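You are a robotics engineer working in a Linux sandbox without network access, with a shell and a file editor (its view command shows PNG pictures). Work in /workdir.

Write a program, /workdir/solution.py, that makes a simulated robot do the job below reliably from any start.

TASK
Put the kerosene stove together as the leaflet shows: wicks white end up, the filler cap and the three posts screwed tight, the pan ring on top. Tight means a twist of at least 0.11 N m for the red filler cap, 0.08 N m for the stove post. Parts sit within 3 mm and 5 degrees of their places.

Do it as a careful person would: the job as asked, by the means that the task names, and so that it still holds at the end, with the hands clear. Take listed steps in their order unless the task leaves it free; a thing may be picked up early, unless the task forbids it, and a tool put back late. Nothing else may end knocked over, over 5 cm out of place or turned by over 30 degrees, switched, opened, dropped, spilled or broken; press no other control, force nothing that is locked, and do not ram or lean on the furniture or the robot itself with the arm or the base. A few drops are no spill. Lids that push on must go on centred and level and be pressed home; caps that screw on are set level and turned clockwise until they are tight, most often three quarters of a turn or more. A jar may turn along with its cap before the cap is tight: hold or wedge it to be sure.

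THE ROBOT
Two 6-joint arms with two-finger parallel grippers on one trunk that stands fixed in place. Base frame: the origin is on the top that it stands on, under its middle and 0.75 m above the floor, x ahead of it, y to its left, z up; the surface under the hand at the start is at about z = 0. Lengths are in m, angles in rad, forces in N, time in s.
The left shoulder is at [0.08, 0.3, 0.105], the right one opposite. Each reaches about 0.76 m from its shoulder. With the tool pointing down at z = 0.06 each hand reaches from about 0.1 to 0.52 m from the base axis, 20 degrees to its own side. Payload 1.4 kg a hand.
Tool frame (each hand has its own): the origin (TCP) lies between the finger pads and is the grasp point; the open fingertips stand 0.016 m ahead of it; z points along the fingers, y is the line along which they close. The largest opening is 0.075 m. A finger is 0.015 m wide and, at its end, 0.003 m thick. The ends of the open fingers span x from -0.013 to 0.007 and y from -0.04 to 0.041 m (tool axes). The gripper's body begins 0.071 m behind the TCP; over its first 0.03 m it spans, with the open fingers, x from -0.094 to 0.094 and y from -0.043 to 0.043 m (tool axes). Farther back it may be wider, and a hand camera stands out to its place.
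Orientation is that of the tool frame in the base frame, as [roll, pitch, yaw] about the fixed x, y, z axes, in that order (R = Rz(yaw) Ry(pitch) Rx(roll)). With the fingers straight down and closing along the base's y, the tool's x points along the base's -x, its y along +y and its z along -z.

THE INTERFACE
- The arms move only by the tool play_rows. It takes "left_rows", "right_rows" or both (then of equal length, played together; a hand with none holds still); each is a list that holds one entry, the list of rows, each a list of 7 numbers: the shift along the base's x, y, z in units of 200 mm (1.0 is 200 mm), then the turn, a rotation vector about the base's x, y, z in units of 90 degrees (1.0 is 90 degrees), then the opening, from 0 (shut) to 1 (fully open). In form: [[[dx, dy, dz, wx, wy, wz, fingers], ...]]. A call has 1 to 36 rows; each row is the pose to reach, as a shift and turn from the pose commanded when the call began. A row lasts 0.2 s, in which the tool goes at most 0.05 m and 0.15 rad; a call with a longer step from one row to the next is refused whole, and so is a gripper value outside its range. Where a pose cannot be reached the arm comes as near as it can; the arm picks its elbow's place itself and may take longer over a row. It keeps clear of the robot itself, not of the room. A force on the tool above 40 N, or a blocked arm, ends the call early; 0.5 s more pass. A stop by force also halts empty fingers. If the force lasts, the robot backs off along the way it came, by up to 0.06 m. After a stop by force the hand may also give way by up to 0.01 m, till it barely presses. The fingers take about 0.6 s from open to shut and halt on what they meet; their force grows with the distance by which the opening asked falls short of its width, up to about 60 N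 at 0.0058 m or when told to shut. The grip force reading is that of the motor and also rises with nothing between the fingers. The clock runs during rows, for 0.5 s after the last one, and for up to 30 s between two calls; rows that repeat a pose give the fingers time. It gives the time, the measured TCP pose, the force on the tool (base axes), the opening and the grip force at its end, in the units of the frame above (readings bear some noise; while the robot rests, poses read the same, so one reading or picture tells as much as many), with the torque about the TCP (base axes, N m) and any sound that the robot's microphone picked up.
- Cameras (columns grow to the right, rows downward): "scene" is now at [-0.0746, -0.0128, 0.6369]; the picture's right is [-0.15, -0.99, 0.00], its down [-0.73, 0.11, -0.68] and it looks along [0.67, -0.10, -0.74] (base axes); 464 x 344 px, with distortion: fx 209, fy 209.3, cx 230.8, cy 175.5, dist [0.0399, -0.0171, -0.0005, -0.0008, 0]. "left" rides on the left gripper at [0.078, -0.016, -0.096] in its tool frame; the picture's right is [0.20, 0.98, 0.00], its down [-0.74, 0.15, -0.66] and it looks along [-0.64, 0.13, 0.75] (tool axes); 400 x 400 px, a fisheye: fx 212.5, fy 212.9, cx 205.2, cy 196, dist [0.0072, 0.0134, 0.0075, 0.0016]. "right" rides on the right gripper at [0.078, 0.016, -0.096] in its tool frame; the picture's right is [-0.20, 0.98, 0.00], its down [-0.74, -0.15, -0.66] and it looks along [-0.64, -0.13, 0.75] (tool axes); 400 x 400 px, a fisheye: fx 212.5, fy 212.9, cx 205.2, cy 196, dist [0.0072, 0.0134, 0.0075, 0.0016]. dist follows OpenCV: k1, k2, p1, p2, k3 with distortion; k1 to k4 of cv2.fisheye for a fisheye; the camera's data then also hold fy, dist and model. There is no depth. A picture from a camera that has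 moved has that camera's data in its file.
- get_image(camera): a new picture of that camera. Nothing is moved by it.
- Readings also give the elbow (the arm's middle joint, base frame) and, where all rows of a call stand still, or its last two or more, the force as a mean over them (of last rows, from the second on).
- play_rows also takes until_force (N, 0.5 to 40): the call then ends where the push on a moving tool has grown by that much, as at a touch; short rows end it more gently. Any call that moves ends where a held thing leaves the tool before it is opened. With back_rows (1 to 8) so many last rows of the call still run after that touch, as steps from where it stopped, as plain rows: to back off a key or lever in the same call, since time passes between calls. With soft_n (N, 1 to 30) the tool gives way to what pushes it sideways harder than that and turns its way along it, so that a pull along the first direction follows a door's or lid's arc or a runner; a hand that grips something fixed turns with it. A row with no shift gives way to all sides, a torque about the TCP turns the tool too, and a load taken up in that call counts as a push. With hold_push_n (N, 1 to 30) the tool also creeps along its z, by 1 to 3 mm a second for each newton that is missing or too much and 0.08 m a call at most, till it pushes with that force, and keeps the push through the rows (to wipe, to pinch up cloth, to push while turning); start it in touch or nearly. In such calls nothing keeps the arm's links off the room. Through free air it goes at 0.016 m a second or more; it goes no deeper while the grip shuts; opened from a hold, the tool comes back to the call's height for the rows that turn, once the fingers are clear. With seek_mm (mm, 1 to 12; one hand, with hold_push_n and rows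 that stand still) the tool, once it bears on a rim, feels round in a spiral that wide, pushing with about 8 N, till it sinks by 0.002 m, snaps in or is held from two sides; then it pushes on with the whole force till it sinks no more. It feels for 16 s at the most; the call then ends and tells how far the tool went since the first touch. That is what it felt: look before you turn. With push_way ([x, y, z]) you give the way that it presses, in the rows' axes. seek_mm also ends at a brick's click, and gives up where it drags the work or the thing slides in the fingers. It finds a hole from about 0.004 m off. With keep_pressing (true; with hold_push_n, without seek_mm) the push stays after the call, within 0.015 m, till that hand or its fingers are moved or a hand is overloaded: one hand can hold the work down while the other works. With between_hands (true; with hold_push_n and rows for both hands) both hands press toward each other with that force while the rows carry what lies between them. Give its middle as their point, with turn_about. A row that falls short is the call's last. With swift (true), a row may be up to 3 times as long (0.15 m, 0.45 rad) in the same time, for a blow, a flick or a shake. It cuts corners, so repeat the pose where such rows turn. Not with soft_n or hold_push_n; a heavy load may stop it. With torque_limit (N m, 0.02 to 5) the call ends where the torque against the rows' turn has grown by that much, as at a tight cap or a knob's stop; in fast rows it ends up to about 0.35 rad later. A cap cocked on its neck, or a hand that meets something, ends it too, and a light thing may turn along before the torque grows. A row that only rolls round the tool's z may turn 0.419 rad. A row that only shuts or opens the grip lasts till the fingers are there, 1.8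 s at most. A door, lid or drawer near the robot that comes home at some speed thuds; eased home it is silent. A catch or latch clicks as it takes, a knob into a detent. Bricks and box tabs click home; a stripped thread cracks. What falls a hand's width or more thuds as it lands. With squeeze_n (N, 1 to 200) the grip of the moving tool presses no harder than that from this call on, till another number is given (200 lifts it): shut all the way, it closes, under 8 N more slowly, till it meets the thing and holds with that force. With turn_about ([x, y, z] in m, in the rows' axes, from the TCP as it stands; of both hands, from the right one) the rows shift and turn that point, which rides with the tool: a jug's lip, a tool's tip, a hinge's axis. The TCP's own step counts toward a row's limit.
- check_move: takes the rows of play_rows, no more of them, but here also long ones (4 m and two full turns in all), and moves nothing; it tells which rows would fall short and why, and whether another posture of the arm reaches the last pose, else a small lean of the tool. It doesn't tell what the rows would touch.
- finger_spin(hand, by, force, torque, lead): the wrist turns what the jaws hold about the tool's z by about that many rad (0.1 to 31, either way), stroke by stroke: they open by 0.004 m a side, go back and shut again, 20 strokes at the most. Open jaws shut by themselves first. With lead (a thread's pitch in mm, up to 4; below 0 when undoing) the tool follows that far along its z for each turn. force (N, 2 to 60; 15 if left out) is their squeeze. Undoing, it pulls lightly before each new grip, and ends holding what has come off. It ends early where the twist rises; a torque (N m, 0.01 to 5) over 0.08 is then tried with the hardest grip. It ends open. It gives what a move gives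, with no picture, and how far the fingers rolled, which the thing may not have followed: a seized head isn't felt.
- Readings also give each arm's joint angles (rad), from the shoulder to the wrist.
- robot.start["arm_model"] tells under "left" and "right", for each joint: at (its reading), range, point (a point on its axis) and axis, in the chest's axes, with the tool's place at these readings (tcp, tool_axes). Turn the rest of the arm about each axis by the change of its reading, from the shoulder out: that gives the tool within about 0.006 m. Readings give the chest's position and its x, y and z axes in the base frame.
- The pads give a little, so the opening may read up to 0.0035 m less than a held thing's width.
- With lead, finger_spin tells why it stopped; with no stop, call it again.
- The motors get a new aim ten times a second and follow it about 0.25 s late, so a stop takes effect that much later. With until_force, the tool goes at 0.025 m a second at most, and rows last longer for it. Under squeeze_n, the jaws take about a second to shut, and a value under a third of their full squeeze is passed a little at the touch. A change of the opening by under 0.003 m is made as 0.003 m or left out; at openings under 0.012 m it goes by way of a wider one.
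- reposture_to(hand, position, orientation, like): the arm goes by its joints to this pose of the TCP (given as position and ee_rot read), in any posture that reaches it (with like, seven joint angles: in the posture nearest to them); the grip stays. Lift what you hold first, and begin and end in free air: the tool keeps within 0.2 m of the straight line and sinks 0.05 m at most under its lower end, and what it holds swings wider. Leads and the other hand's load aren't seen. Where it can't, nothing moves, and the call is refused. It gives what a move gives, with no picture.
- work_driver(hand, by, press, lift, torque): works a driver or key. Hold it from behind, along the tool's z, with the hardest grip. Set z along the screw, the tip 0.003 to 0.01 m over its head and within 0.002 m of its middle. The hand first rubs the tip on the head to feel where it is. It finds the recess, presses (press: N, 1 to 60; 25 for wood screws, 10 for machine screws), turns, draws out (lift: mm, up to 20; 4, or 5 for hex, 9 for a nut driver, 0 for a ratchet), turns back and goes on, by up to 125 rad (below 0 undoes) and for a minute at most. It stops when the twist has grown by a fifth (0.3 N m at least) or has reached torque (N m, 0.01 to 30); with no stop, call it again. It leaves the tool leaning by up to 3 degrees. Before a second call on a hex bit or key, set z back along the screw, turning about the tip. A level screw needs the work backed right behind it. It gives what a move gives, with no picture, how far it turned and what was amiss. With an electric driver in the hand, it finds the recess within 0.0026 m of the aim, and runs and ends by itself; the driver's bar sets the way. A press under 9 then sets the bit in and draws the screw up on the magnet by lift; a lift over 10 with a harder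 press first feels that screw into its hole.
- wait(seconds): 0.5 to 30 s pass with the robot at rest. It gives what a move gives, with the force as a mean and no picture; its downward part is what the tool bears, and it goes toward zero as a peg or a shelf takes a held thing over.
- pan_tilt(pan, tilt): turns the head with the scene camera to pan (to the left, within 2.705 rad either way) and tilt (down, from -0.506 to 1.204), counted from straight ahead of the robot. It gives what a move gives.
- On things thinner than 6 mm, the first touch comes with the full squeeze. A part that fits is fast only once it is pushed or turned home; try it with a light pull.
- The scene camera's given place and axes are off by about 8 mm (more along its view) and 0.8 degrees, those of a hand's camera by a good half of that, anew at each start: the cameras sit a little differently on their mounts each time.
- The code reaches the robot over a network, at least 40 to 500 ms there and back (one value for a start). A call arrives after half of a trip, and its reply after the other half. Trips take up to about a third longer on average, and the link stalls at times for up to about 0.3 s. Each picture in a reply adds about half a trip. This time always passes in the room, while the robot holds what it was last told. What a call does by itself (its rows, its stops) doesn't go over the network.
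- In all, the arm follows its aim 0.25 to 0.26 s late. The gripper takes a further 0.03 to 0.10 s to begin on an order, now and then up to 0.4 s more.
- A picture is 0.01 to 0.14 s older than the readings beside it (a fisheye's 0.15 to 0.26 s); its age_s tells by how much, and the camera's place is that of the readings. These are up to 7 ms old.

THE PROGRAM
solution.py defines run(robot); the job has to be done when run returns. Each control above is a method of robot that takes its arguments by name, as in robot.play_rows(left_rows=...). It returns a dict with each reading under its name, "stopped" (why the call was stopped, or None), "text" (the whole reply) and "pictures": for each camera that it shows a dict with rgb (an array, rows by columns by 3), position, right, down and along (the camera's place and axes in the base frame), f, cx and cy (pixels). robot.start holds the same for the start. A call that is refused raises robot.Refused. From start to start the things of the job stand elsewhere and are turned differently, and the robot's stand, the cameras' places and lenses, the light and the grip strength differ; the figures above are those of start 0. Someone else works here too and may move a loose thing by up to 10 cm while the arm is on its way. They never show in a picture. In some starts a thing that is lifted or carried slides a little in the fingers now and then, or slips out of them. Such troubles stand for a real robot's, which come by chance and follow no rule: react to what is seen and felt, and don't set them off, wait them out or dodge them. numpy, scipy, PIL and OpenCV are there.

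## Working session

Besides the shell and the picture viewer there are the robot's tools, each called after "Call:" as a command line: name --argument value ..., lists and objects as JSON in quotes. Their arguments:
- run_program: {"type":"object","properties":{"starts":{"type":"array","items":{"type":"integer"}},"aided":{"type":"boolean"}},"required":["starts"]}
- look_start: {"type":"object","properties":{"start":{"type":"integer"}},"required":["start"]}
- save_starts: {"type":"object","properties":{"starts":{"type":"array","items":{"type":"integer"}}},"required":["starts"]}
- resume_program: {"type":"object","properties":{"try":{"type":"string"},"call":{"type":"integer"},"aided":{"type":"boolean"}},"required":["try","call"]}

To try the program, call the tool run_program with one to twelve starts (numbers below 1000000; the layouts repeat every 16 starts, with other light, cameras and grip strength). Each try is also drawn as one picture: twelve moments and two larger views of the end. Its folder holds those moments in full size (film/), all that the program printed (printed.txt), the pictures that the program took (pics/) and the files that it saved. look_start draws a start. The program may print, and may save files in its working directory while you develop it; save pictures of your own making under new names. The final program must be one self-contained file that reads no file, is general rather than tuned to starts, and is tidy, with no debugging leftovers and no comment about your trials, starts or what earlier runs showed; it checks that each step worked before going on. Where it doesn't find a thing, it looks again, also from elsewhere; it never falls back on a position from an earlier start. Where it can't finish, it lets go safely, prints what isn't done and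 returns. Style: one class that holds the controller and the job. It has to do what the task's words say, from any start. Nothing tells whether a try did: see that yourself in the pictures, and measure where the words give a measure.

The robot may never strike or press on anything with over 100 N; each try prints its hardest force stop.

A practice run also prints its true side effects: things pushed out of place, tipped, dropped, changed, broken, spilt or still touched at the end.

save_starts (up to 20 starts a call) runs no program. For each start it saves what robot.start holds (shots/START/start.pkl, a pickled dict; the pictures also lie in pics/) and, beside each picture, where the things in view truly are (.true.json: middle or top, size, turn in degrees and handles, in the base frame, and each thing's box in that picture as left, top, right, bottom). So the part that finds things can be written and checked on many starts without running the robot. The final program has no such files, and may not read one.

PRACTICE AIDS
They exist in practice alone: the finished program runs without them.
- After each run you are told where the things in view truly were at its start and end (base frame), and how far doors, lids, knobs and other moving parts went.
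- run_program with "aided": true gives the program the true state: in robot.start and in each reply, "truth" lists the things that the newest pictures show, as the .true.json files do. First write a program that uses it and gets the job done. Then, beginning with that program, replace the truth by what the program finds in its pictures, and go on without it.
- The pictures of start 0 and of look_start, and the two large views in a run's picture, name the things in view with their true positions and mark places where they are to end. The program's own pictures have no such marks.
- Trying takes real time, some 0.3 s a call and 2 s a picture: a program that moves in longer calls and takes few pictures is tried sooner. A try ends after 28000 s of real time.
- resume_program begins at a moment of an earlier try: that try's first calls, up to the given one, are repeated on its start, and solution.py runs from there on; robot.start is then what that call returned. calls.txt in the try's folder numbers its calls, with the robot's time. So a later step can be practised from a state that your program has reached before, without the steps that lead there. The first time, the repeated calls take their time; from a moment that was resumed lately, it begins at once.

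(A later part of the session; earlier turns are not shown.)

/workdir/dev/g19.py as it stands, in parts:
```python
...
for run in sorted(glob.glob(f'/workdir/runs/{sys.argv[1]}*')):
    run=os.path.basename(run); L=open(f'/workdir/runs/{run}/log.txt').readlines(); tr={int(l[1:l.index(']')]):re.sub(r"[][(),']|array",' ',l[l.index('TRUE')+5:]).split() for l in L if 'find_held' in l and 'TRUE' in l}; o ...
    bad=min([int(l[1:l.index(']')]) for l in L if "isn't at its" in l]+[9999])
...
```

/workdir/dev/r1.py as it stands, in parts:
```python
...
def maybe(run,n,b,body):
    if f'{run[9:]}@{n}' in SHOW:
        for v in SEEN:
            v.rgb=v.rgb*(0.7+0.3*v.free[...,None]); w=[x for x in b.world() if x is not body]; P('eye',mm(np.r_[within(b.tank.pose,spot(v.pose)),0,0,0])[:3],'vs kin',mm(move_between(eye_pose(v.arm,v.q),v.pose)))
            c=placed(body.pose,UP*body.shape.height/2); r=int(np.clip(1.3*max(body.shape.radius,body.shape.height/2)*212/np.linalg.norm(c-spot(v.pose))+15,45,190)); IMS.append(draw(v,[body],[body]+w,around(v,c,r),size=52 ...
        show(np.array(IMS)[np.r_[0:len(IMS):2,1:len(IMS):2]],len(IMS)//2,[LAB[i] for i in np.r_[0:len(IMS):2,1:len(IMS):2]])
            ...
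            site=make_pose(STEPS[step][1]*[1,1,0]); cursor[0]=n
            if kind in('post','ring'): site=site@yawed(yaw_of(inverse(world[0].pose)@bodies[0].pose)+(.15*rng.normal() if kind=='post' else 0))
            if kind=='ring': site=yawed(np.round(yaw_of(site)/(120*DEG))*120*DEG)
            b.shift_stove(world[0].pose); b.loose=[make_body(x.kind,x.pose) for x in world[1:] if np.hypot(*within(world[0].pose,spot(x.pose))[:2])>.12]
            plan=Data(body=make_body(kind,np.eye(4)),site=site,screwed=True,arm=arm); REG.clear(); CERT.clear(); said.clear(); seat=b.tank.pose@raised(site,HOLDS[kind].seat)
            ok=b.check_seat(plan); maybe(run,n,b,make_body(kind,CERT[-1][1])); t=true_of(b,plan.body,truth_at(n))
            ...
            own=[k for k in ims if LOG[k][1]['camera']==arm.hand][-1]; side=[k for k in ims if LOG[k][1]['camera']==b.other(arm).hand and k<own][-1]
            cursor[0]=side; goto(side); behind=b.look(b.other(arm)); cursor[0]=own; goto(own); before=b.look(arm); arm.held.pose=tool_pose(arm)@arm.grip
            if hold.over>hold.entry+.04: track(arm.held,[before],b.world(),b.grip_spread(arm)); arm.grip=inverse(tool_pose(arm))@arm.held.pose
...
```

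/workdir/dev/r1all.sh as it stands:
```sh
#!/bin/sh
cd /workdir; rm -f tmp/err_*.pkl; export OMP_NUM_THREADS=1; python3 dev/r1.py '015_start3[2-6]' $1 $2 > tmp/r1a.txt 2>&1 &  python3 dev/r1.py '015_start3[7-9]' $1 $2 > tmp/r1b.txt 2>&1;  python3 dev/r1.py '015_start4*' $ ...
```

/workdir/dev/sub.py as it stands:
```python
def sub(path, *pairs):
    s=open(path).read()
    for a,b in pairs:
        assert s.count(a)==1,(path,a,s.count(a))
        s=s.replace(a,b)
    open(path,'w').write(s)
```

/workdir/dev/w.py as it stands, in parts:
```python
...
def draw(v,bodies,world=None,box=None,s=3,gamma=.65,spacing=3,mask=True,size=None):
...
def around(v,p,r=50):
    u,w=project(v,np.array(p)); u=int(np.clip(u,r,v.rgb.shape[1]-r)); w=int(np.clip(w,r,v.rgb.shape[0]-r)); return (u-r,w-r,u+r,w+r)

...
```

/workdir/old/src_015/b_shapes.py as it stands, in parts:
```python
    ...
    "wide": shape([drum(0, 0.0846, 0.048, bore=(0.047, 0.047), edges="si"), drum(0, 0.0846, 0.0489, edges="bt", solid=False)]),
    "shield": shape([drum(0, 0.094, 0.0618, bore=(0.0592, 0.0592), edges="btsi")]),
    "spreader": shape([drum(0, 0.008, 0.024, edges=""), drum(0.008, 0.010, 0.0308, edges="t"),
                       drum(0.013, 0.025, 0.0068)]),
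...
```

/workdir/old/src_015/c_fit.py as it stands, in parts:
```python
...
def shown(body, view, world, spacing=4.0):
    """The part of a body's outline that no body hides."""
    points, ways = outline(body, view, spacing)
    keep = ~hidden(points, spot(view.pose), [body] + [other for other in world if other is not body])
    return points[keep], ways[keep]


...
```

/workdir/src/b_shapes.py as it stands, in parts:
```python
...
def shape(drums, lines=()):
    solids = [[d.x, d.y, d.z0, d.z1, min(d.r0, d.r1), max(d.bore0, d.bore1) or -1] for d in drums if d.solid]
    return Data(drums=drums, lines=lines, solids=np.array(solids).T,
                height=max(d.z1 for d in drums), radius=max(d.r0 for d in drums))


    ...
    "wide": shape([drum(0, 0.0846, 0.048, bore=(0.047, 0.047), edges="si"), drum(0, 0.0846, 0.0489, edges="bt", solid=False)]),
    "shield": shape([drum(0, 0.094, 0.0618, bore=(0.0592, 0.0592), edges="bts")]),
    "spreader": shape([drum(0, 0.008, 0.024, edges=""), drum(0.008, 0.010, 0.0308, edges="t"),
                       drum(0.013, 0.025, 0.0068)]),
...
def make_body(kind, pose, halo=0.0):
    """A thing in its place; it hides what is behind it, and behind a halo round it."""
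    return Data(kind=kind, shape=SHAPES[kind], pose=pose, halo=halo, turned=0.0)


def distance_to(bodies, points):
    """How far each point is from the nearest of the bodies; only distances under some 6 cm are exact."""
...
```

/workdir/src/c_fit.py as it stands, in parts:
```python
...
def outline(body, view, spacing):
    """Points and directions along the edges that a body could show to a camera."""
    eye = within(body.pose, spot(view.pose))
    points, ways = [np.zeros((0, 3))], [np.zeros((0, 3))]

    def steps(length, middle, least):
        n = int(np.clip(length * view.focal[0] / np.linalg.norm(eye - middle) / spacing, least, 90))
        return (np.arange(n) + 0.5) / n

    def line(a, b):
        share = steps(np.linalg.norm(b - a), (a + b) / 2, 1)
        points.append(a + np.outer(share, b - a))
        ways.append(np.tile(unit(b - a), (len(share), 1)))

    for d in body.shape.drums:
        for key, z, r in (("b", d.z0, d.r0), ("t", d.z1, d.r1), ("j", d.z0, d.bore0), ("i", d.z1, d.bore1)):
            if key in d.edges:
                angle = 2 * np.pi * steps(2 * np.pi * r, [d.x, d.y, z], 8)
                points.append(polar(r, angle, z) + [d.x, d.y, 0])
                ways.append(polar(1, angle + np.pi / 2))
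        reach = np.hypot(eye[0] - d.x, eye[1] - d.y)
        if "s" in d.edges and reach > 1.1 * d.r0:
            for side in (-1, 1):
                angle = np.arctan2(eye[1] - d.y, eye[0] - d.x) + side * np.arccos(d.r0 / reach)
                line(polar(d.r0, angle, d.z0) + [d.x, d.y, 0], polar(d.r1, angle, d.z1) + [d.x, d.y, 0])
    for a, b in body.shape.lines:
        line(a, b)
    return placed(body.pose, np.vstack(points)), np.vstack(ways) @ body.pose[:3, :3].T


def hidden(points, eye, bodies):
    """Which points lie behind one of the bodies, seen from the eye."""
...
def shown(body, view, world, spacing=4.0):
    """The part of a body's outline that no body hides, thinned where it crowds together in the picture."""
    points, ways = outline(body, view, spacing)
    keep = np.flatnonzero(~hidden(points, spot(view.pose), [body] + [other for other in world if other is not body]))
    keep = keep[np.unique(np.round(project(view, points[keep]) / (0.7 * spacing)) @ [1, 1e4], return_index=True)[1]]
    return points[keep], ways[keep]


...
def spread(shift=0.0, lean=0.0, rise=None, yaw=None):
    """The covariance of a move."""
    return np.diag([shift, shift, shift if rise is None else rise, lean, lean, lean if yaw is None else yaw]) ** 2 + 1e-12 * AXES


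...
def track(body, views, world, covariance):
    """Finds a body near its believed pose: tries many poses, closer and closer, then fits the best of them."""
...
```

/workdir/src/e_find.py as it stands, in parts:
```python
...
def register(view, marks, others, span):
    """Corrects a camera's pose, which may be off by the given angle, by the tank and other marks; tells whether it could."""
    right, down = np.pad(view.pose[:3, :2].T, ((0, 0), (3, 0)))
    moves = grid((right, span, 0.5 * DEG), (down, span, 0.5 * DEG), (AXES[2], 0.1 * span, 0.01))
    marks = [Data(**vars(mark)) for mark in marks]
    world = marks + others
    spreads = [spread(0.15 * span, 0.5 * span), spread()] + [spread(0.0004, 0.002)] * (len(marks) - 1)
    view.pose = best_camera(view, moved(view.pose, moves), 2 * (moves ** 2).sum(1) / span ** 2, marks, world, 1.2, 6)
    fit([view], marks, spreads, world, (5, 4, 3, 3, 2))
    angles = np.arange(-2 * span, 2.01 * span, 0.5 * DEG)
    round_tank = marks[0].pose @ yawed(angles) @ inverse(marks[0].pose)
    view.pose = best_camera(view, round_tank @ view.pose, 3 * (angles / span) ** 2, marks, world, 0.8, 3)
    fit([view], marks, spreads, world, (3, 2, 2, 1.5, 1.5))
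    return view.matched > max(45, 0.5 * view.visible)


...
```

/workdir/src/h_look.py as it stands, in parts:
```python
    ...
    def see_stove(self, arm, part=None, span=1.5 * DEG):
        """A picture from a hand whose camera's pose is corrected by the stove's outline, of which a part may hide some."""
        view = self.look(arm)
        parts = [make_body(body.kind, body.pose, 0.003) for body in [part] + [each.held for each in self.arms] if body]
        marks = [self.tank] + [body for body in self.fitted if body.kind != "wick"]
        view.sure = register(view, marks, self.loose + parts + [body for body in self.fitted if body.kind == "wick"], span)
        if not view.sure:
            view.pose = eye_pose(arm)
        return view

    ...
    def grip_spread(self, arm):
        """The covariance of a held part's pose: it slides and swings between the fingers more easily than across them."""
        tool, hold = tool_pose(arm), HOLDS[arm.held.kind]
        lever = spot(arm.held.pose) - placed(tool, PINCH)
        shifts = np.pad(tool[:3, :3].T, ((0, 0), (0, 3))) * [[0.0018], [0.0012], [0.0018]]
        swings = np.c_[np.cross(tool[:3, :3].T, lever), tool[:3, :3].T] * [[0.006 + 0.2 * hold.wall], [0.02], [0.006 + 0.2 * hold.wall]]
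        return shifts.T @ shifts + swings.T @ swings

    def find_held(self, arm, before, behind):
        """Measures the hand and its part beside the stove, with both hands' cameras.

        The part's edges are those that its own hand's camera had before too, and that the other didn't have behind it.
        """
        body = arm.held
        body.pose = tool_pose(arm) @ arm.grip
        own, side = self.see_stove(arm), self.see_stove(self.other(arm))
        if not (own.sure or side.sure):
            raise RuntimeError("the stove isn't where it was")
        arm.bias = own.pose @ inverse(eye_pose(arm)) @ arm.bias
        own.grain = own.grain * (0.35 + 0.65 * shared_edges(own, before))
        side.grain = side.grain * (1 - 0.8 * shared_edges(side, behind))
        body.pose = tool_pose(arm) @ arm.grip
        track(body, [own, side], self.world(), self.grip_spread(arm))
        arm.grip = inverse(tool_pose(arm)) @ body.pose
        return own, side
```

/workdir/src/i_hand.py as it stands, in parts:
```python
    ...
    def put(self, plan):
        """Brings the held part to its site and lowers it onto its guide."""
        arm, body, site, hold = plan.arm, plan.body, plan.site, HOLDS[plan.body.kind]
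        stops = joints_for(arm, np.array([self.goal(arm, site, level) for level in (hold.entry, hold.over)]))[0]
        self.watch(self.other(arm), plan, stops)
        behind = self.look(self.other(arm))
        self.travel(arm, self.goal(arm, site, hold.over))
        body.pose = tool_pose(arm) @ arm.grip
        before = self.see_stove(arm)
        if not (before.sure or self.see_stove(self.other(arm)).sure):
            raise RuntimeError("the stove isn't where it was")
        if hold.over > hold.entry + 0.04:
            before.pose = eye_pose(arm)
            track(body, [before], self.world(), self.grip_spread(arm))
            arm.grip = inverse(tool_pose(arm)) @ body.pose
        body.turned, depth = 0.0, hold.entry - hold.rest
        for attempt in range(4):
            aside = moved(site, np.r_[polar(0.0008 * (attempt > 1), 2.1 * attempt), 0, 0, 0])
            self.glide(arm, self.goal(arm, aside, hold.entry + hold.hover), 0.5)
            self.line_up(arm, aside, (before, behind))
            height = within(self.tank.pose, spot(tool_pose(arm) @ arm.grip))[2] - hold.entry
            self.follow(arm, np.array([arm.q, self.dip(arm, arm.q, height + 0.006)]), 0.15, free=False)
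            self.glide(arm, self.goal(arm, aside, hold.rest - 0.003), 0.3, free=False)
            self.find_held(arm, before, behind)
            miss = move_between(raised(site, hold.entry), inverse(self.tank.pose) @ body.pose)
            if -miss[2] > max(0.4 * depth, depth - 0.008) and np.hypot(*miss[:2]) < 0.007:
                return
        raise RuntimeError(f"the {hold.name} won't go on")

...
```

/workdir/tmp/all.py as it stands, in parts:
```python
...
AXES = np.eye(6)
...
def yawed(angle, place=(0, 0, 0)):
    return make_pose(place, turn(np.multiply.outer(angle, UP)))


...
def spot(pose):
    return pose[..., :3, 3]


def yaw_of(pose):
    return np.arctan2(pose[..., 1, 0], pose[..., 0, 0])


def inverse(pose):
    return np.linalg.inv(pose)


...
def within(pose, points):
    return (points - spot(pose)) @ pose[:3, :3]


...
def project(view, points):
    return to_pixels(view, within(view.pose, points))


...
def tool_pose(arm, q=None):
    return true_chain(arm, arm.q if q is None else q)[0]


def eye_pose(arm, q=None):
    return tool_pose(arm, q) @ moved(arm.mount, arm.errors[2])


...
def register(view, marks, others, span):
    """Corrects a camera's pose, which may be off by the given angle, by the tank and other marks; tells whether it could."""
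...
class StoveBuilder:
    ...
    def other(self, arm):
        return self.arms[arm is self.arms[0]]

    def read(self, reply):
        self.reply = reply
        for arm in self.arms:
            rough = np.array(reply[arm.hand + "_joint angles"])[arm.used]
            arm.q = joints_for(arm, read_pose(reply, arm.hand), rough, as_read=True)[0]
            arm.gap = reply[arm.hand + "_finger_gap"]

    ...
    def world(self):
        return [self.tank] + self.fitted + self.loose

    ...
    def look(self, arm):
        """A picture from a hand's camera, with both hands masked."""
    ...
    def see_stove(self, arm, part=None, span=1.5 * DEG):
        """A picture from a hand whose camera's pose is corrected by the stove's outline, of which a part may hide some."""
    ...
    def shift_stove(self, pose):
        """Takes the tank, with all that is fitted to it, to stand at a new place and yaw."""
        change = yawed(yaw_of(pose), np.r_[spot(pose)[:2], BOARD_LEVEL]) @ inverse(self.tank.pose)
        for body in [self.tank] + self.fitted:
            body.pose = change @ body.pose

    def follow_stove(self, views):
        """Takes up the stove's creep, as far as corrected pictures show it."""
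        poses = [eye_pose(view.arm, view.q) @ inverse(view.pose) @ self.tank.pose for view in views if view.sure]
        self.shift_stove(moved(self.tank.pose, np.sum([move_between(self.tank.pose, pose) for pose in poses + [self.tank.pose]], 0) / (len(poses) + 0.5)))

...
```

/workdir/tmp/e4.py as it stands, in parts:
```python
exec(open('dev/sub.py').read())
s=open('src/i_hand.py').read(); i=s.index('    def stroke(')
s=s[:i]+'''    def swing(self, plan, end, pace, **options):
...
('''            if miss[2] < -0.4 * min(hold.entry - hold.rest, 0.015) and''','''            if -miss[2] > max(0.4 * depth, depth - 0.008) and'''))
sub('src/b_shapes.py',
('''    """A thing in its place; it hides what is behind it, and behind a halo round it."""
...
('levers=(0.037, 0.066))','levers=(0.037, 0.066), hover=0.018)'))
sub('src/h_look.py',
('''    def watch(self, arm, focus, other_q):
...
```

```bash
cd /workdir && python3 - <<'E'
exec(open('/workdir/dev/sub.py').read())
sub('/workdir/src/c_fit.py',('''    """The part of a body's outline that no body hides, thinned where it crowds together in the picture."""
    points, ways = outline(body, view, spacing)
    keep = np.flatnonzero(~hidden(points, spot(view.pose), [body] + [other for other in world if other is not body]))
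    keep = keep[np.unique(np.round(project(view, points[keep]) / (0.7 * spacing)) @ [1, 1e4], return_index=True)[1]]
    return points[keep], ways[keep]
''','''    """The part of a body's outline that no body hides."""
    points, ways = outline(body, view, spacing)
    keep = ~hidden(points, spot(view.pose), [body] + [other for other in world if other is not body])
    return points[keep], ways[keep]
'''))
sub('/workdir/src/e_find.py',('[spread(0.15 * span, 0.5 * span), spread()] + [spread(0.0004, 0.002)]','[spread(0.06 * span, 0.2 * span), spread()] + [spread(0.0004, 0.002, yaw=0.06)]'))
E
dev/r1all.sh post,shield,ring,wide;  cat tmp/r1a.txt tmp/r1b.txt | grep -v "SEAT.*True" | sed -E "s/[][(),']//g; s/ +/ /g" | cut -c1-200
```

```text
post     down    46 med 0.8 rms 1.69 90% 1.8 max 8.4 >2.5: 2 z -0.0+-0.7
ring     down    13 med 1.3 rms 1.32 90% 1.9 max 1.9 >2.5: 0 z 0.5+-0.6
shield   down    10 med 0.9 rms 1.62 90% 1.7 max 4.3 >2.5: 1 z -0.1+-0.7
wide     down    14 med 0.8 rms 1.02 90% 1.5 max 1.9 >2.5: 0 z -0.3+-0.7
post     hover   94 med 0.8 rms 1.15 90% 1.5 max 3.7 >2.5: 4 z 0.0+-0.5
ring     hover   53 med 1.7 rms 1.83 90% 2.6 max 3.6 >2.5: 10 z 0.2+-0.6
shield   hover   21 med 0.8 rms 0.96 90% 1.5 max 1.8 >2.5: 0 z 0.1+-0.8
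wide     hover   21 med 0.8 rms 0.98 90% 1.2 max 2.8 >2.5: 1 z 0.1+-0.6
32 667 ring right 313/421 323/391 125 186 113 272 err -0.3 2.9 0.6 tilt 0.8 true 2 bias 0.7 -0.9 1.1 0.2 0.3 -0.4 side -1. 0.6 -1.6 0.1
32 679 ring right 332/420 347/434 122 183 136 275 err -0.4 2.6 0.5 tilt 0.4 true 1 bias 0.6 0.2 0.4 0.2 0. -0.1 side -0.6 0.5 -1.6 -0.1
32 691 ring right 331/412 373/452 118 182 117 274 err -0.3 2.6 0.5 tilt 1.2 true 0 bias 1.1 -0.1 0.2 0.4 0.1 -0.3 side -0.6 0.5 -1.7 -0.1
32 703 ring right 324/403 405/492 125 180 130 274 err -1.6 3.3 0. tilt 2.6 true 1 bias 0.5 0.2 0. 0.5 0.1 -0.5 side -1. 0.6 -1.9 -0. 
35 664 shield left 199/271 382/447 94 129 63 121 err -4.3 0.4 1.7 tilt 1.0 true 2 bias -2.6 3.1 1.9 -0.4 -0.1 -1.6 side 0.2 -2.3 -1. 0.3
35 769 ring right 403/456 214/249 107 198 128 263 err -1.6 2.2 0.6 tilt 2.4 true 2 bias -0.9 -2.4 1.5 -0.4 -0. -0.4 side -1.3 0.7 -0.7 -0.1
35 897 ring right 258/330 250/280 71 191 152 255 err -1.9 1.8 -0.4 tilt 1.0 true 1 bias -0.6 -3.4 -0.9 0.2 -0.2 0.3 side -2.2 1.2 -0.8 -0.2
35 940 ring right 401/484 251/290 127 196 132 256 err -2.2 2.4 0.6 tilt 0.2 true 1 bias -0.9 -2.3 1.2 -0.2 0.2 -0.6 side -2.4 1.6 -2. -0. 
35 952 ring right 389/465 248/279 130 193 118 256 err -1.9 1.7 0.1 tilt 1.1 true 1 bias -0.5 -2. 1.1 -0.3 0.1 -0.4 side -2.2 1.4 -1.1 -0.1
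36 414 SEAT post False 176/222 408/520 | 0.20 6.8 -4.2 -1.6 2.3 3. 66.5 | true 48. -59. -133. 90
37 602 ring right 380/461 204/244 113 191 148 254 err -0.3 2.8 -0.4 tilt 3.7 true 3 bias -0.1 -2.7 0.6 0. 0.4 0. side -2.2 0.7 -1.6 0. 
38 303 wide right 218/258 285/384 168 220 22 100 err 2.5 1.3 2.2 tilt 0.6 true 2 bias 0.4 0.1 1. 0.1 -0.2 -0.1 side 0.7 0.5 0.2 0.1
41 374 post right 207/313 309/379 99 129 119 134 err -0.8 -2.7 -0.4 tilt 1.1 true 2 bias -0.6 -2. -0.2 0.3 0.2 -0.9 side -0.7 -0.3 0.3 -0.1
44 385 post left 146/216 250/369 40 53 97 115 err 0.9 3.5 -0.9 tilt 0.4 true 0 bias -1.5 0. -0.9 -0.4 0. 2.5 side -2. -2.4 -0.1 -0.2
47 383 post right 335/400 336/473 99 131 129 139 err 1.7 3.1 0.8 tilt 1.9 true 2 bias -1.2 -4.4 -1.2 0. -0.3 2.4 side -3. -0.5 -0.6 -0.1
47 387 post right 339/407 325/473 92 130 127 140 err 1.4 3.4 0.9 tilt 1.8 true 2 bias -0.8 -5.3 -1. 0.1 -0.3 2.5 side -2.8 -0.3 -0.5 -0.2
47 393 post right 339/406 340/462 99 132 130 144 err 0.8 3. 1.1 tilt 1.8 true 2 bias -1. -5.2 -1.4 0.1 -0.4 2.5 side -7.1 -1.6 0.3 0.9
47 400 post right 360/428 318/454 130 150 89 145 err 4.1 7.3 -2.9 tilt 0.1 true 0 bias -0.5 -6.9 -1.3 0.2 -0.4 2.7 side 2.8 0.7 -0.3 -1.2
47 594 ring right 392/463 331/358 114 183 139 270 err -2.4 0.8 -0.3 tilt 3.2 true 2 bias -1.7 -1.9 0.1 0.3 -0.2 0.9 side -2.6 0. -1.5 -0.1
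```

```bash
cd /workdir && python3 - <<'E'
exec(open('/workdir/dev/sub.py').read())
sub('src/b_shapes.py',('edges="bts")]),\n    "spreader"','edges="btsi")]),\n    "spreader"'))
sub('src/i_hand.py',('''        behind = self.look(self.other(arm))
''','''        behind = self.see_stove(self.other(arm))
        self.follow_stove([behind])
'''))
sub('dev/r1.py',("behind=b.look(b.other(arm)); ","arm.held.pose=tool_pose(arm)@arm.grip; behind=b.see_stove(b.other(arm)); b.follow_stove([behind]); "),
("""        b.shift_stove(world[0].pose); b.loose=[make_body(x.kind,x.pose) for x in world[1:] if np.hypot(*within(world[0].pose,spot(x.pose))[:2])>.12]
        if last!=pick:""","""        b.loose=[make_body(x.kind,x.pose) for x in world[1:] if np.hypot(*within(world[0].pose,spot(x.pose))[:2])>.12]
        if last!=pick:"""),
("""            b.shift_stove(world[0].pose); b.loose=[make""","""            b.loose=[make"""),
("            if kind in('post','ring'): site=site@yawed(yaw_of(inverse(world[0].pose)@bodies[0].pose)+(.15*rng.normal() if kind=='post' else 0))","            if kind in('post','ring'): site=site@yawed(yaw_of(inverse(world[0].pose)@bodies[0].pose)+(.1*rng.normal() if kind=='post' else 0))"))
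E
dev/r1all.sh post,shield,ring,wide;  cat tmp/r1a.txt tmp/r1b.txt | grep -v "SEAT.*True" | sed -E "s/[][(),']//g; s/ +/ /g" | cut -c1-200
```

```text
post     down    46 med 0.9 rms 1.23 90% 1.8 max 3.8 >2.5: 1 z -0.0+-0.5
ring     down    13 med 0.8 rms 0.98 90% 1.4 max 2.1 >2.5: 0 z 0.1+-0.5
shield   down    10 med 1.2 rms 3.31 90% 4.2 max 8.9 >2.5: 3 z -0.4+-1.2
wide     down    14 med 0.8 rms 1.01 90% 1.5 max 1.8 >2.5: 0 z -0.3+-0.7
post     hover   94 med 0.7 rms 1.14 90% 1.7 max 3.7 >2.5: 3 z -0.0+-0.5
ring     hover   53 med 0.9 rms 1.21 90% 1.6 max 2.9 >2.5: 3 z -0.0+-0.5
shield   hover   21 med 1.3 rms 3.16 90% 5.1 max 8.0 >2.5: 8 z -0.4+-1.9
wide     hover   21 med 0.8 rms 0.94 90% 1.2 max 2.4 >2.5: 0 z 0.1+-0.6
32 348 post right 238/326 311/385 112 144 104 128 err -0.4 -3.8 -0.6 tilt 0.5 true 0 bias 1.3 -3.8 -0.9 0.4 -0. -1.2 side -1.2 0. 0.4 -0.1
32 529 shield left U114/242 386/451 93 128 28 104 err 2.9 -3.5 0.6 tilt 1.8 true 1 bias 0. 0. 0. 0. -0. 0. side -0.4 -1.9 -0.3 0.3
33 580 ring right 371/470 325/394 104 145 150 269 err -2.5 -1.5 0.6 tilt 0.7 true 1 bias 1.3 -0.5 -1.1 -0.1 -0.1 -0.4 side -1.7 0. -0.6 0.1
34 752 shield left 152/219 417/557 105 168 25 92 err -3.8 -1.1 4.3 tilt 1.9 true 1 bias -2.5 2.8 0.2 0.2 -0.5 -1.3 side 1.5 -0.8 1. 0.4
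34 758 shield left 142/228 386/463 92 155 45 96 err -3.7 -0.6 2.3 tilt 3.4 true 1 bias -1.9 2.3 -0.2 0. -0.4 -1.4 side 1.7 -1.1 1. 0.5
35 653 shield left 144/219 342/408 174 204 120 210 err -5.6 1.3 -0.3 tilt 0.3 true 0 bias -2.2 3.2 0.5 0.6 0.3 -1.3 side 0.4 -2.5 -0.2 0.5
35 658 shield left 148/237 324/393 161 201 106 193 err -7.9 -1. -0.8 tilt 1.8 true 2 bias -3.1 3.5 0.1 0.6 0.6 -2.9 side 0.5 -2.6 -0.3 0.6
35 664 shield left 138/272 372/431 94 175 62 191 err -8.9 -0.5 -1.8 tilt 2.4 true 2 bias -3.4 5.1 -0.6 1.3 1.1 -3.6 side 1.1 -3. -0.6 0.8
35 908 ring right 284/372 270/315 81 198 169 251 err 2.1 -2. -0.1 tilt 0.6 true 1 bias -1.7 -0.6 -1.3 0.1 -0.6 0.2 side -2.6 0.9 0.6 0.2
35 918 ring right 323/425 282/308 83 194 161 245 err 1.8 -2. -0.3 tilt 3.5 true 3 bias -1.1 -1. -0.9 0.2 -0.5 0.2 side -2.7 0.6 0.9 0.2
36 414 SEAT post False 178/223 415/521 | 0.15 7.7 -3.8 -1.4 2.5 2.5 64.9 | true 48. -59. -133. 90
38 642 shield left 152/203 437/533 115 199 37 101 err 3.2 -4. -4.3 tilt 1.5 true 3 bias -1.1 1.6 0.2 -0.1 0.1 -0.2 side -0.3 -0.3 0.4 0.1
38 647 shield left 159/223 422/525 103 196 38 106 err 3.4 -3.1 -4.7 tilt 1.3 true 6 bias -1.1 1.1 0.3 -0.1 0.1 0. side -0.3 -0.7 0.4 0.3
38 651 shield left 152/212 443/548 76 184 32 94 err 1.6 -2.8 -2.5 tilt 3.3 true 6 bias -1.6 1.7 0.4 -0.2 -0. -0.6 side -0.2 -0.4 0.6 0.2
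38 656 shield left 189/247 387/452 77 143 53 110 err 1.9 -2.7 -2.5 tilt 2.1 true 4 bias -1. 1.4 -0.3 -0.2 0.1 -0.2 side -0.2 -0.5 0.5 0.2
38 663 shield left 120/195 460/556 78 172 41 93 err -2.5 0.5 -0.7 tilt 3.4 true 1 bias -2.1 3.3 0.7 -0.4 -0. -1.1 side -0.3 -0.2 0.7 0.2
41 374 post right 179/304 308/381 99 127 107 135 err -1.1 -3.5 -0.9 tilt 1.2 true 2 bias -0.3 -1.2 -0.4 0.1 0.2 -1.4 side -2. 0.2 0.3 0.4
43 392 post right 389/460 227/337 140 175 138 144 err -2.2 -1.9 0.5 tilt 1.3 true 1 bias -1.6 0.9 -0.6 0.2 -0.2 -0.5 side 1.1 0.2 2.8 -0.1
44 381 post left 135/207 250/385 71 95 100 116 err 1. 2.3 -0.9 tilt 1.1 true 1 bias -0.6 1.6 -0.5 -0.1 0.1 2. side -1.5 -0.5 0.3 -0.2
```

```bash
cd /workdir && python3 - <<'E'
exec(open('/workdir/dev/sub.py').read())
sub('dev/r1.py',("IMS.append(draw(v,[body],[body]+w,around(v,c,r),size=520,spacing=5))","IMS.append(draw(v,[body,b.tank]+[x for x in b.fitted if x.kind!='wick' and x is not body],[body]+w,size=520,spacing=5) if os.environ.get('WHOLE') else draw(v,[body],[body]+w,around(v,c,r),size=520,spacing=5))"))
E
WHOLE=1 SHOW=35@658,32@529,34@752 python3 dev/r1.py '015_start3[245]' shield | grep "^eye" | cut -c1-170
```

```text
eye [-79.9 123.5 207.9] vs kin [-0.  0. -0.  0.  0.  0.]
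eye [-238.8  -52.4  204.2] vs kin [-0.9 -1.2 -0.3 -0.1 -0.2  0.2]
eye [-77.3 110.4 212.8] vs kin [-0. -0. -0.  0.  0. -0.]
eye [-165.5 -179.5  180.6] vs kin [ 1.8 -1.   1.   0.2 -0.1  0.5]
eye [-77.1 110.  207.3] vs kin [ 0.  0.  0. -0. -0.  0.]
eye [-220.7 -121.9  238.6] vs kin [ 0.4 -2.7 -0.3 -0.   0.   0.6]
```

View /workdir/tmp/a.png

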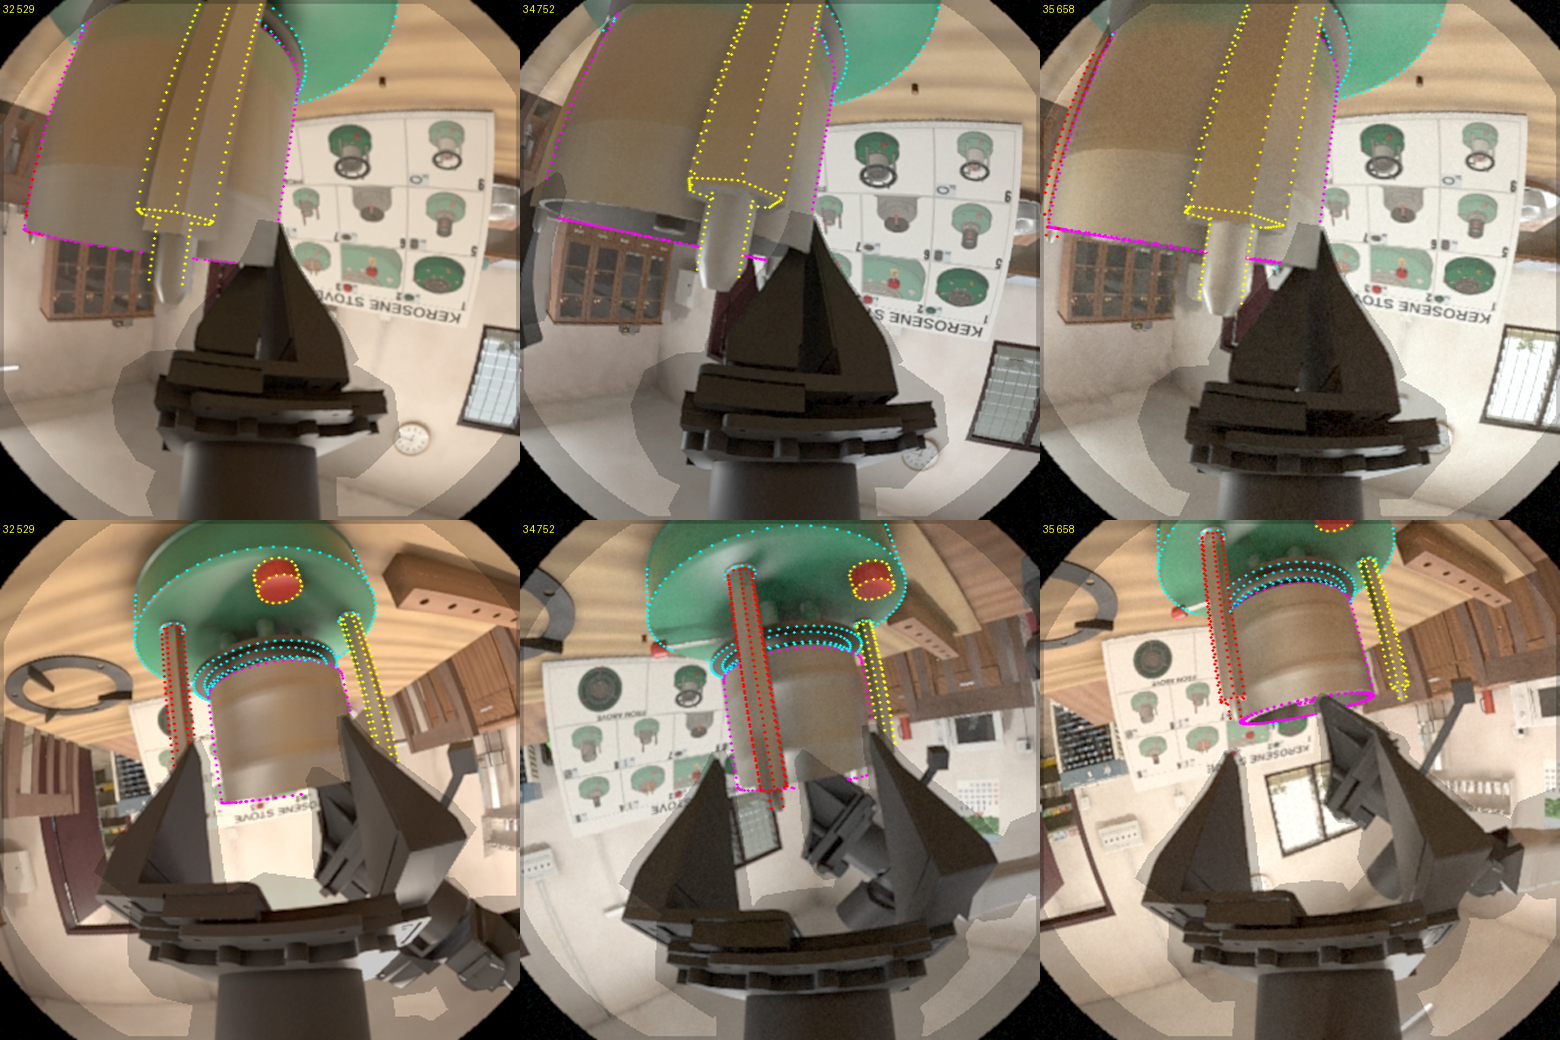

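```bash
cd /workdir && python3 - <<'E'
exec(open('/workdir/dev/sub.py').read())
sub('src/c_fit.py',('''    for d in body.shape.drums:
        for key, z, r in (("b", d.z0, d.r0), ("t", d.z1, d.r1), ("j", d.z0, d.bore0), ("i", d.z1, d.bore1)):
            if key in d.edges:
''','''    for d in body.shape.drums:
        reach = np.hypot(eye[0] - d.x, eye[1] - d.y)
        for key, z, r in (("b", d.z0, d.r0), ("t", d.z1, d.r1), ("j", d.z0, d.bore0), ("i", d.z1, d.bore1)):
            if key in d.edges and (key != "i" or eye[2] - z > 0.15 * reach):
'''),('''        reach = np.hypot(eye[0] - d.x, eye[1] - d.y)
        if "s"''','''        if "s"'''))
sub('src/h_look.py',('''        parts = [make_body(body.kind, body.pose, 0.003) for body in [part] + [each.held for each in self.arms] if body]
        marks = [self.tank] + [body for body in self.fitted if body.kind != "wick"]
        view.sure = register(view, marks, self.loose + parts + [body for body in self.fitted if body.kind == "wick"], span)
''','''        marks, screens = [self.tank], [body for body in [part] + [each.held for each in self.arms] if body]
        for body in self.fitted:
            vague = body.kind == "wick" or body.kind == "post" and distance_to([body], spot(view.pose)[None]) < 0.06
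            (screens if vague else marks).append(body)
        view.sure = register(view, marks, self.loose + [make_body(body.kind, body.pose, 0.003) for body in screens], span)
'''),
('''        if not view.sure:
            view.pose = eye_pose(arm)
''','''        if not view.sure:
            view.pose, view.doubt = eye_pose(arm), spread(0.001, 0.003)
'''),
('''        arm.grip = inverse(tool_pose(arm)) @ body.pose
        return own, side''','''        arm.grip = inverse(tool_pose(arm)) @ body.pose
        if side.sure:
            carry = AXES.copy()
            carry[:3, 3:] = np.cross(spot(own.pose) - spot(body.pose), np.eye(3)).T
            track(body, [side], self.world(), 4 * carry @ own.doubt @ carry.T)
            arm.bias = body.pose @ inverse(tool_pose(arm) @ arm.grip) @ arm.bias
        return own, side'''))
import numpy as np
l=np.array([1.,2,3]); w=np.array([.3,-.2,.5]); print(np.cross(-l,np.eye(3)).T@w, np.cross(w,l))
E
dev/r1all.sh post,shield,ring,wide;  cat tmp/r1a.txt tmp/r1b.txt | grep -v "SEAT.*True" | sed -E "s/[][(),']//g; s/ +/ /g" | cut -c1-200
```

```text
[-1.6 -0.4  0.8] [-1.6 -0.4  0.8]
post     down    46 med 0.8 rms 1.02 90% 1.4 max 2.1 >2.5: 0 z -0.0+-0.5
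ring     down    13 med 0.7 rms 0.99 90% 1.3 max 2.2 >2.5: 0 z -0.1+-0.5
shield   down    10 med 0.7 rms 0.91 90% 1.2 max 1.9 >2.5: 0 z -0.2+-0.8
wide     down    14 med 0.8 rms 1.11 90% 1.3 max 2.8 >2.5: 1 z -0.4+-0.2
post     hover   94 med 0.7 rms 1.15 90% 1.7 max 3.4 >2.5: 5 z 0.0+-0.5
ring     hover   53 med 0.8 rms 1.51 90% 2.6 max 3.0 >2.5: 6 z -0.3+-0.6
shield   hover   21 med 1.2 rms 2.08 90% 2.3 max 6.0 >2.5: 2 z 0.1+-1.2
wide     hover   21 med 0.9 rms 1.14 90% 1.2 max 2.8 >2.5: 2 z -0.1+-0.3
32 529 shield left U32/32 386/451 78 110 20 85 err 2.8 -3.6 0.6 tilt 1.6 true 1 bias -0. 0. -0. 0. 0. -0. side -0.4 -1.8 -0.3 0.3
33 580 ring right 368/470 323/394 108 145 157 268 err -2.6 -1.5 0.6 tilt 0.7 true 1 bias 1.3 -0.4 -1.2 -0.1 -0.1 -0.3 side -1.8 0. -0.7 0.1
35 877 ring right 366/493 280/313 87 137 170 248 err 2.3 -1.6 -1.3 tilt 3.9 true 4 bias -0. -0.5 -0.9 0.2 -0.3 -0.1 side -1.7 1.4 0.9 0.1
35 880 ring right 350/407 274/314 83 136 157 252 err 1.4 -2.1 -0.5 tilt 0.8 true 1 bias -0.5 -0.4 -1. -0. -0.1 0.3 side -1.6 1.5 0.3 0.1
35 901 ring right 274/365 262/307 89 139 158 250 err 2.3 -1.8 -0.5 tilt 3.2 true 3 bias -0.9 -1.2 -2. 0.3 -0.6 0. side -1.6 1.2 0.7 0.1
35 908 ring right 294/383 271/317 92 139 166 251 err 2.1 -2. -0.5 tilt 0.8 true 1 bias -1.4 -0.9 -1.6 0.2 -0.6 0. side -1.9 1.5 0.6 0. 
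35 918 ring right 321/416 288/310 91 137 154 245 err 2. -2.1 -0.6 tilt 3.5 true 3 bias -1. -1.1 -1.3 0.3 -0.6 0. side -2. 1.1 0.9 0. 
36 348 post right 209/319 301/377 87 93 115 132 err -1.3 -2.3 -0.7 tilt 0.4 true 0 bias 1.5 -1.5 -0.7 0.2 -0.1 -0.5 side -1.1 -0.5 0.4 0.1
36 355 post right 271/353 303/379 115 137 115 128 err -1.3 -2.7 -0.3 tilt 0.2 true 0 bias 1.8 -2.2 -0.4 0.1 -0.1 -0.6 side -2. 0.3 0.4 0.5
36 414 SEAT post False 175/223 415/526 | 0.20 7.3 -4.7 -1.7 2.1 3. 63.9 | true 48. -59. -133. 90
38 303 wide right 208/251 274/358 125 157 40 84 err 2.5 1.4 0.5 tilt 1.7 true 2 bias -0.7 -0.2 1. 0.1 -0.3 -0.1 side 0.7 0.6 0.5 -0.1
38 309 wide right 251/288 250/332 126 147 29 60 err 2.5 1.3 -0.4 tilt 0.6 true 0 bias -1.4 0.5 0.6 0.1 -0.4 0.1 side 0.3 0.3 0.7 -0.1
41 374 post right 180/299 300/367 99 128 119 135 err -0.9 -3.3 -0.8 tilt 1.3 true 2 bias -0.1 -1.1 -0.5 0.1 0.2 -1.4 side -0.5 -0.5 0.2 -0. 
43 392 post right 375/432 201/306 140 176 140 145 err -2.3 -2.1 0.6 tilt 1.4 true 1 bias -1.4 1.3 -0.9 0.2 -0.2 -0.6 side 1.2 0.5 2.9 -0.1
44 381 post left 136/207 242/373 72 95 101 116 err 1. 2.5 -1. tilt 1.1 true 1 bias -0.4 1.6 -0.6 -0.1 0.1 2. side -1.5 -0.5 0.2 -0.3
47 268 wide right 152/175 290/374 150 164 37 78 err 1.8 2.1 0.3 tilt 0.5 true 0 bias 1.5 0. 0.1 0. -0.1 -0.5 side 0.1 -0.2 -1.3 0.1
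47 552 shield left U35/38 429/524 112 152 39 97 err 5.5 -2.4 -0.1 tilt 1.4 true 2 bias -0. -0. -0. 0. 0. -0. side -0.5 0. -0.9 0.2
```

```bash
cd /workdir && python3 - <<'E'
exec(open('/workdir/dev/sub.py').read())
sub('/workdir/src/e_find.py',('[spread(0.06 * span, 0.2 * span)','[spread(0.12 * span, 0.4 * span)'))
sub('src/h_look.py',('eye_pose(arm), spread(0.001, 0.003)','eye_pose(arm), spread(0.002, 0.003)'))
E
dev/r1all.sh post,shield,ring,wide;  cat tmp/r1a.txt tmp/r1b.txt | grep -v "SEAT.*True" | sed -E "s/[][(),']//g; s/ +/ /g" | cut -c1-200
```

```text
post     down    46 med 0.8 rms 1.05 90% 1.4 max 3.5 >2.5: 1 z -0.1+-0.4
ring     down    13 med 0.6 rms 0.97 90% 1.4 max 2.1 >2.5: 0 z -0.1+-0.5
shield   down    10 med 0.7 rms 0.87 90% 1.3 max 1.4 >2.5: 0 z -0.4+-0.3
wide     down    14 med 0.8 rms 1.41 90% 2.4 max 3.4 >2.5: 2 z -0.5+-0.2
post     hover   94 med 0.7 rms 0.96 90% 1.4 max 2.4 >2.5: 0 z 0.0+-0.4
ring     hover   53 med 0.9 rms 1.39 90% 2.4 max 3.0 >2.5: 5 z -0.3+-0.5
shield   hover   21 med 1.2 rms 2.21 90% 2.8 max 6.2 >2.5: 3 z 0.1+-1.0
wide     hover   21 med 0.8 rms 1.21 90% 2.0 max 2.9 >2.5: 2 z -0.1+-0.3
32 529 shield left U32/32 389/452 80 110 20 86 err 3.2 -4.1 0.6 tilt 1.6 true 1 bias -0. 0. -0. 0. 0. -0. side -0.6 -0.6 -0.3 0.1
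33 552 shield left U37/37 392/472 118 153 17 74 err 1.4 -2.5 0.6 tilt 1.2 true 1 bias -0. 0. -0. 0. 0. -0. side -0.6 0.2 -1.2 0. 
35 877 ring right 367/494 280/315 84 135 162 247 err 2. -1.5 -1.3 tilt 4.0 true 4 bias -0.1 -0.6 -0.9 0.2 -0.3 -0.2 side -1.8 1.6 1.1 0. 
35 901 ring right 268/359 263/308 89 139 151 250 err 2.4 -1.7 -0.6 tilt 3.2 true 3 bias -1.2 -0.9 -2.1 0.2 -0.6 -0.2 side -1.7 1.5 0.6 -0. 
35 905 ring right 312/420 275/314 89 137 171 245 err 2. -1.6 -1.4 tilt 3.6 true 4 bias -1.1 -1. -1.5 0.3 -0.6 -0.1 side -1.7 1.4 1.1 -0. 
35 908 ring right 303/387 268/318 91 138 163 251 err 2. -2.1 -0.5 tilt 0.7 true 1 bias -1.4 -0.7 -1.4 0.1 -0.5 -0.1 side -2.1 1.8 0.5 -0. 
35 918 ring right 316/414 288/311 91 137 152 245 err 2. -2.1 -0.6 tilt 3.5 true 3 bias -1. -0.9 -1.2 0.3 -0.5 -0.1 side -1.9 1.4 1. -0.1
36 414 SEAT post False 181/223 413/521 | 0.20 7.4 -4.2 -1.6 2.2 2.9 64.1 | true 48. -59. -133. 90
37 326 wide right 292/329 255/332 167 201 31 53 err 3.2 1.1 -0.7 tilt 0.6 true 0 bias 0.5 -1.5 -0.2 0. -0.2 0. side -0.2 0.1 -1.1 -0.1
38 303 wide right 211/251 275/359 126 157 41 84 err 2.5 1.4 0.5 tilt 1.6 true 2 bias -0.6 -0.3 1.1 0.1 -0.2 -0.1 side 0.9 0.5 0.4 -0.1
38 309 wide right 250/286 245/332 127 147 30 59 err 2.5 1.4 -0.3 tilt 0.7 true 0 bias -1.4 0.4 0.6 0.1 -0.4 0.1 side 0.5 0. 0.9 -0.1
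43 340 post left 208/278 251/348 156 165 118 128 err -0.1 3.5 -1.3 tilt 0.1 true 0 bias -1.9 1.9 0.1 -0. 0.1 2.8 side 0.4 0.1 -0.8 0.4
47 268 wide right 162/177 291/374 149 164 35 80 err 1.8 2.1 0.3 tilt 0.6 true 0 bias 3.4 -0.8 0.3 -0.1 -0.2 0.4 side 0.1 0. -1.3 0. 
47 552 shield left U38/40 435/524 113 151 39 96 err 5.7 -2.5 -0.1 tilt 1.4 true 2 bias 0. -0. -0. 0. 0. -0. side -1.3 0.7 -1.4 -0. 
```

```bash
cd /workdir && python3 - <<'E'
exec(open('/workdir/dev/sub.py').read())
sub('src/h_look.py',('''        body.pose = tool_pose(arm) @ arm.grip
        track(body, [own, side], self.world(), self.grip_spread(arm))
        arm.grip = inverse(tool_pose(arm)) @ body.pose
        if side.sure:
            carry = AXES.copy()
            carry[:3, 3:] = np.cross(spot(own.pose) - spot(body.pose), np.eye(3)).T
            track(body, [side], self.world(), 4 * carry @ own.doubt @ carry.T)
''','''        body.pose = tool_pose(arm) @ arm.grip
        carry = AXES.copy()
        carry[:3, 3:] = np.cross(spot(own.pose) - spot(body.pose), np.eye(3)).T
        hand_spread = 4 * carry @ own.doubt @ carry.T
        track(body, [own, side], self.world(), self.grip_spread(arm))
        arm.grip = inverse(tool_pose(arm)) @ body.pose
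        if side.sure:
            track(body, [side], self.world(), hand_spread)
'''))
E
dev/r1all.sh post,shield,ring,wide,narrow,spreader;  cat tmp/r1a.txt tmp/r1b.txt | grep -v "SEAT.*True" | sed -E "s/[][(),']//g; s/ +/ /g" | cut -c1-200
```

```text
narrow   down    14 med 0.7 rms 0.72 90% 0.9 max 1.2 >2.5: 0 z -0.4+-0.2
post     down    46 med 0.8 rms 0.91 90% 1.4 max 1.9 >2.5: 0 z -0.1+-0.4
ring     down    13 med 0.8 rms 1.09 90% 1.3 max 2.5 >2.5: 0 z -0.4+-0.6
shield   down    10 med 1.2 rms 1.17 90% 1.6 max 1.9 >2.5: 0 z -0.5+-0.4
spreader down    12 med 0.5 rms 0.61 90% 0.8 max 0.8 >2.5: 0 z -1.4+-0.1
wide     down    14 med 0.9 rms 1.23 90% 1.8 max 2.9 >2.5: 1 z -0.5+-0.2
narrow   hover   26 med 0.5 rms 0.68 90% 1.0 max 1.4 >2.5: 0 z -0.1+-0.4
post     hover   94 med 0.7 rms 0.93 90% 1.3 max 2.3 >2.5: 0 z 0.1+-0.4
ring     hover   53 med 1.3 rms 1.57 90% 2.4 max 3.2 >2.5: 5 z -0.6+-0.8
shield   hover   21 med 1.0 rms 1.16 90% 1.5 max 2.2 >2.5: 0 z -0.5+-0.3
spreader hover   25 med 0.8 rms 0.78 90% 1.1 max 1.2 >2.5: 0 z -1.2+-0.4
wide     hover   21 med 0.8 rms 1.15 90% 1.1 max 3.1 >2.5: 2 z -0.1+-0.3
35 901 ring right 245/326 261/306 84 138 153 250 err 2.7 -1.7 -0.3 tilt 3.1 true 3 bias -1.7 -0.2 -1.6 -0. -0.7 -0.4 side -1.6 1.7 0.6 -0. 
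35 905 ring right 300/402 276/316 88 137 174 246 err 1.9 -1.7 -1.1 tilt 3.5 true 4 bias -1.5 -1. -1.2 0.2 -0.7 -0.2 side -1.7 1.3 1.2 -0. 
35 908 ring right 306/381 273/318 91 138 154 252 err 1.7 -2. -0.1 tilt 0.6 true 1 bias -1.7 -0.4 -0.8 -0.2 -0.5 -0.2 side -2. 1.9 0.6 -0. 
35 918 ring right 315/414 284/311 89 137 167 244 err 1.6 -2.1 -0.2 tilt 3.4 true 3 bias -1.5 -0.7 -0.5 0. -0.6 -0.2 side -1.9 1.4 1. -0.1
36 414 SEAT post False 181/223 413/521 | 0.20 7.2 -4.4 -1.6 2.2 3.1 63.9 | true 48. -59. -133. 90
38 303 wide right 210/251 276/359 125 157 42 86 err 2.7 1.5 0.3 tilt 1.4 true 2 bias -0.4 0.4 1.5 -0. -0. -0.3 side 0.7 0.6 0.3 -0.1
38 309 wide right 253/288 247/331 126 147 32 59 err 2.6 1.4 -0.4 tilt 0.6 true 0 bias -1.3 0.6 0.6 0.1 -0.4 0.1 side 0.5 0.2 0.9 -0.1
47 268 wide right 163/177 290/373 148 164 39 80 err 1.5 2.1 0.1 tilt 0.4 true 0 bias 3.3 -1.2 -0.3 0. -0.4 0.6 side 0.2 0. -1.2 0. 
47 594 ring right 441/528 360/402 129 187 187 273 err 2.6 0.2 -2.6 tilt 2.2 true 2 bias 2.7 -1.1 -1.9 0.5 0.7 1. side -1.2 0.8 -1.2 -0.1
```

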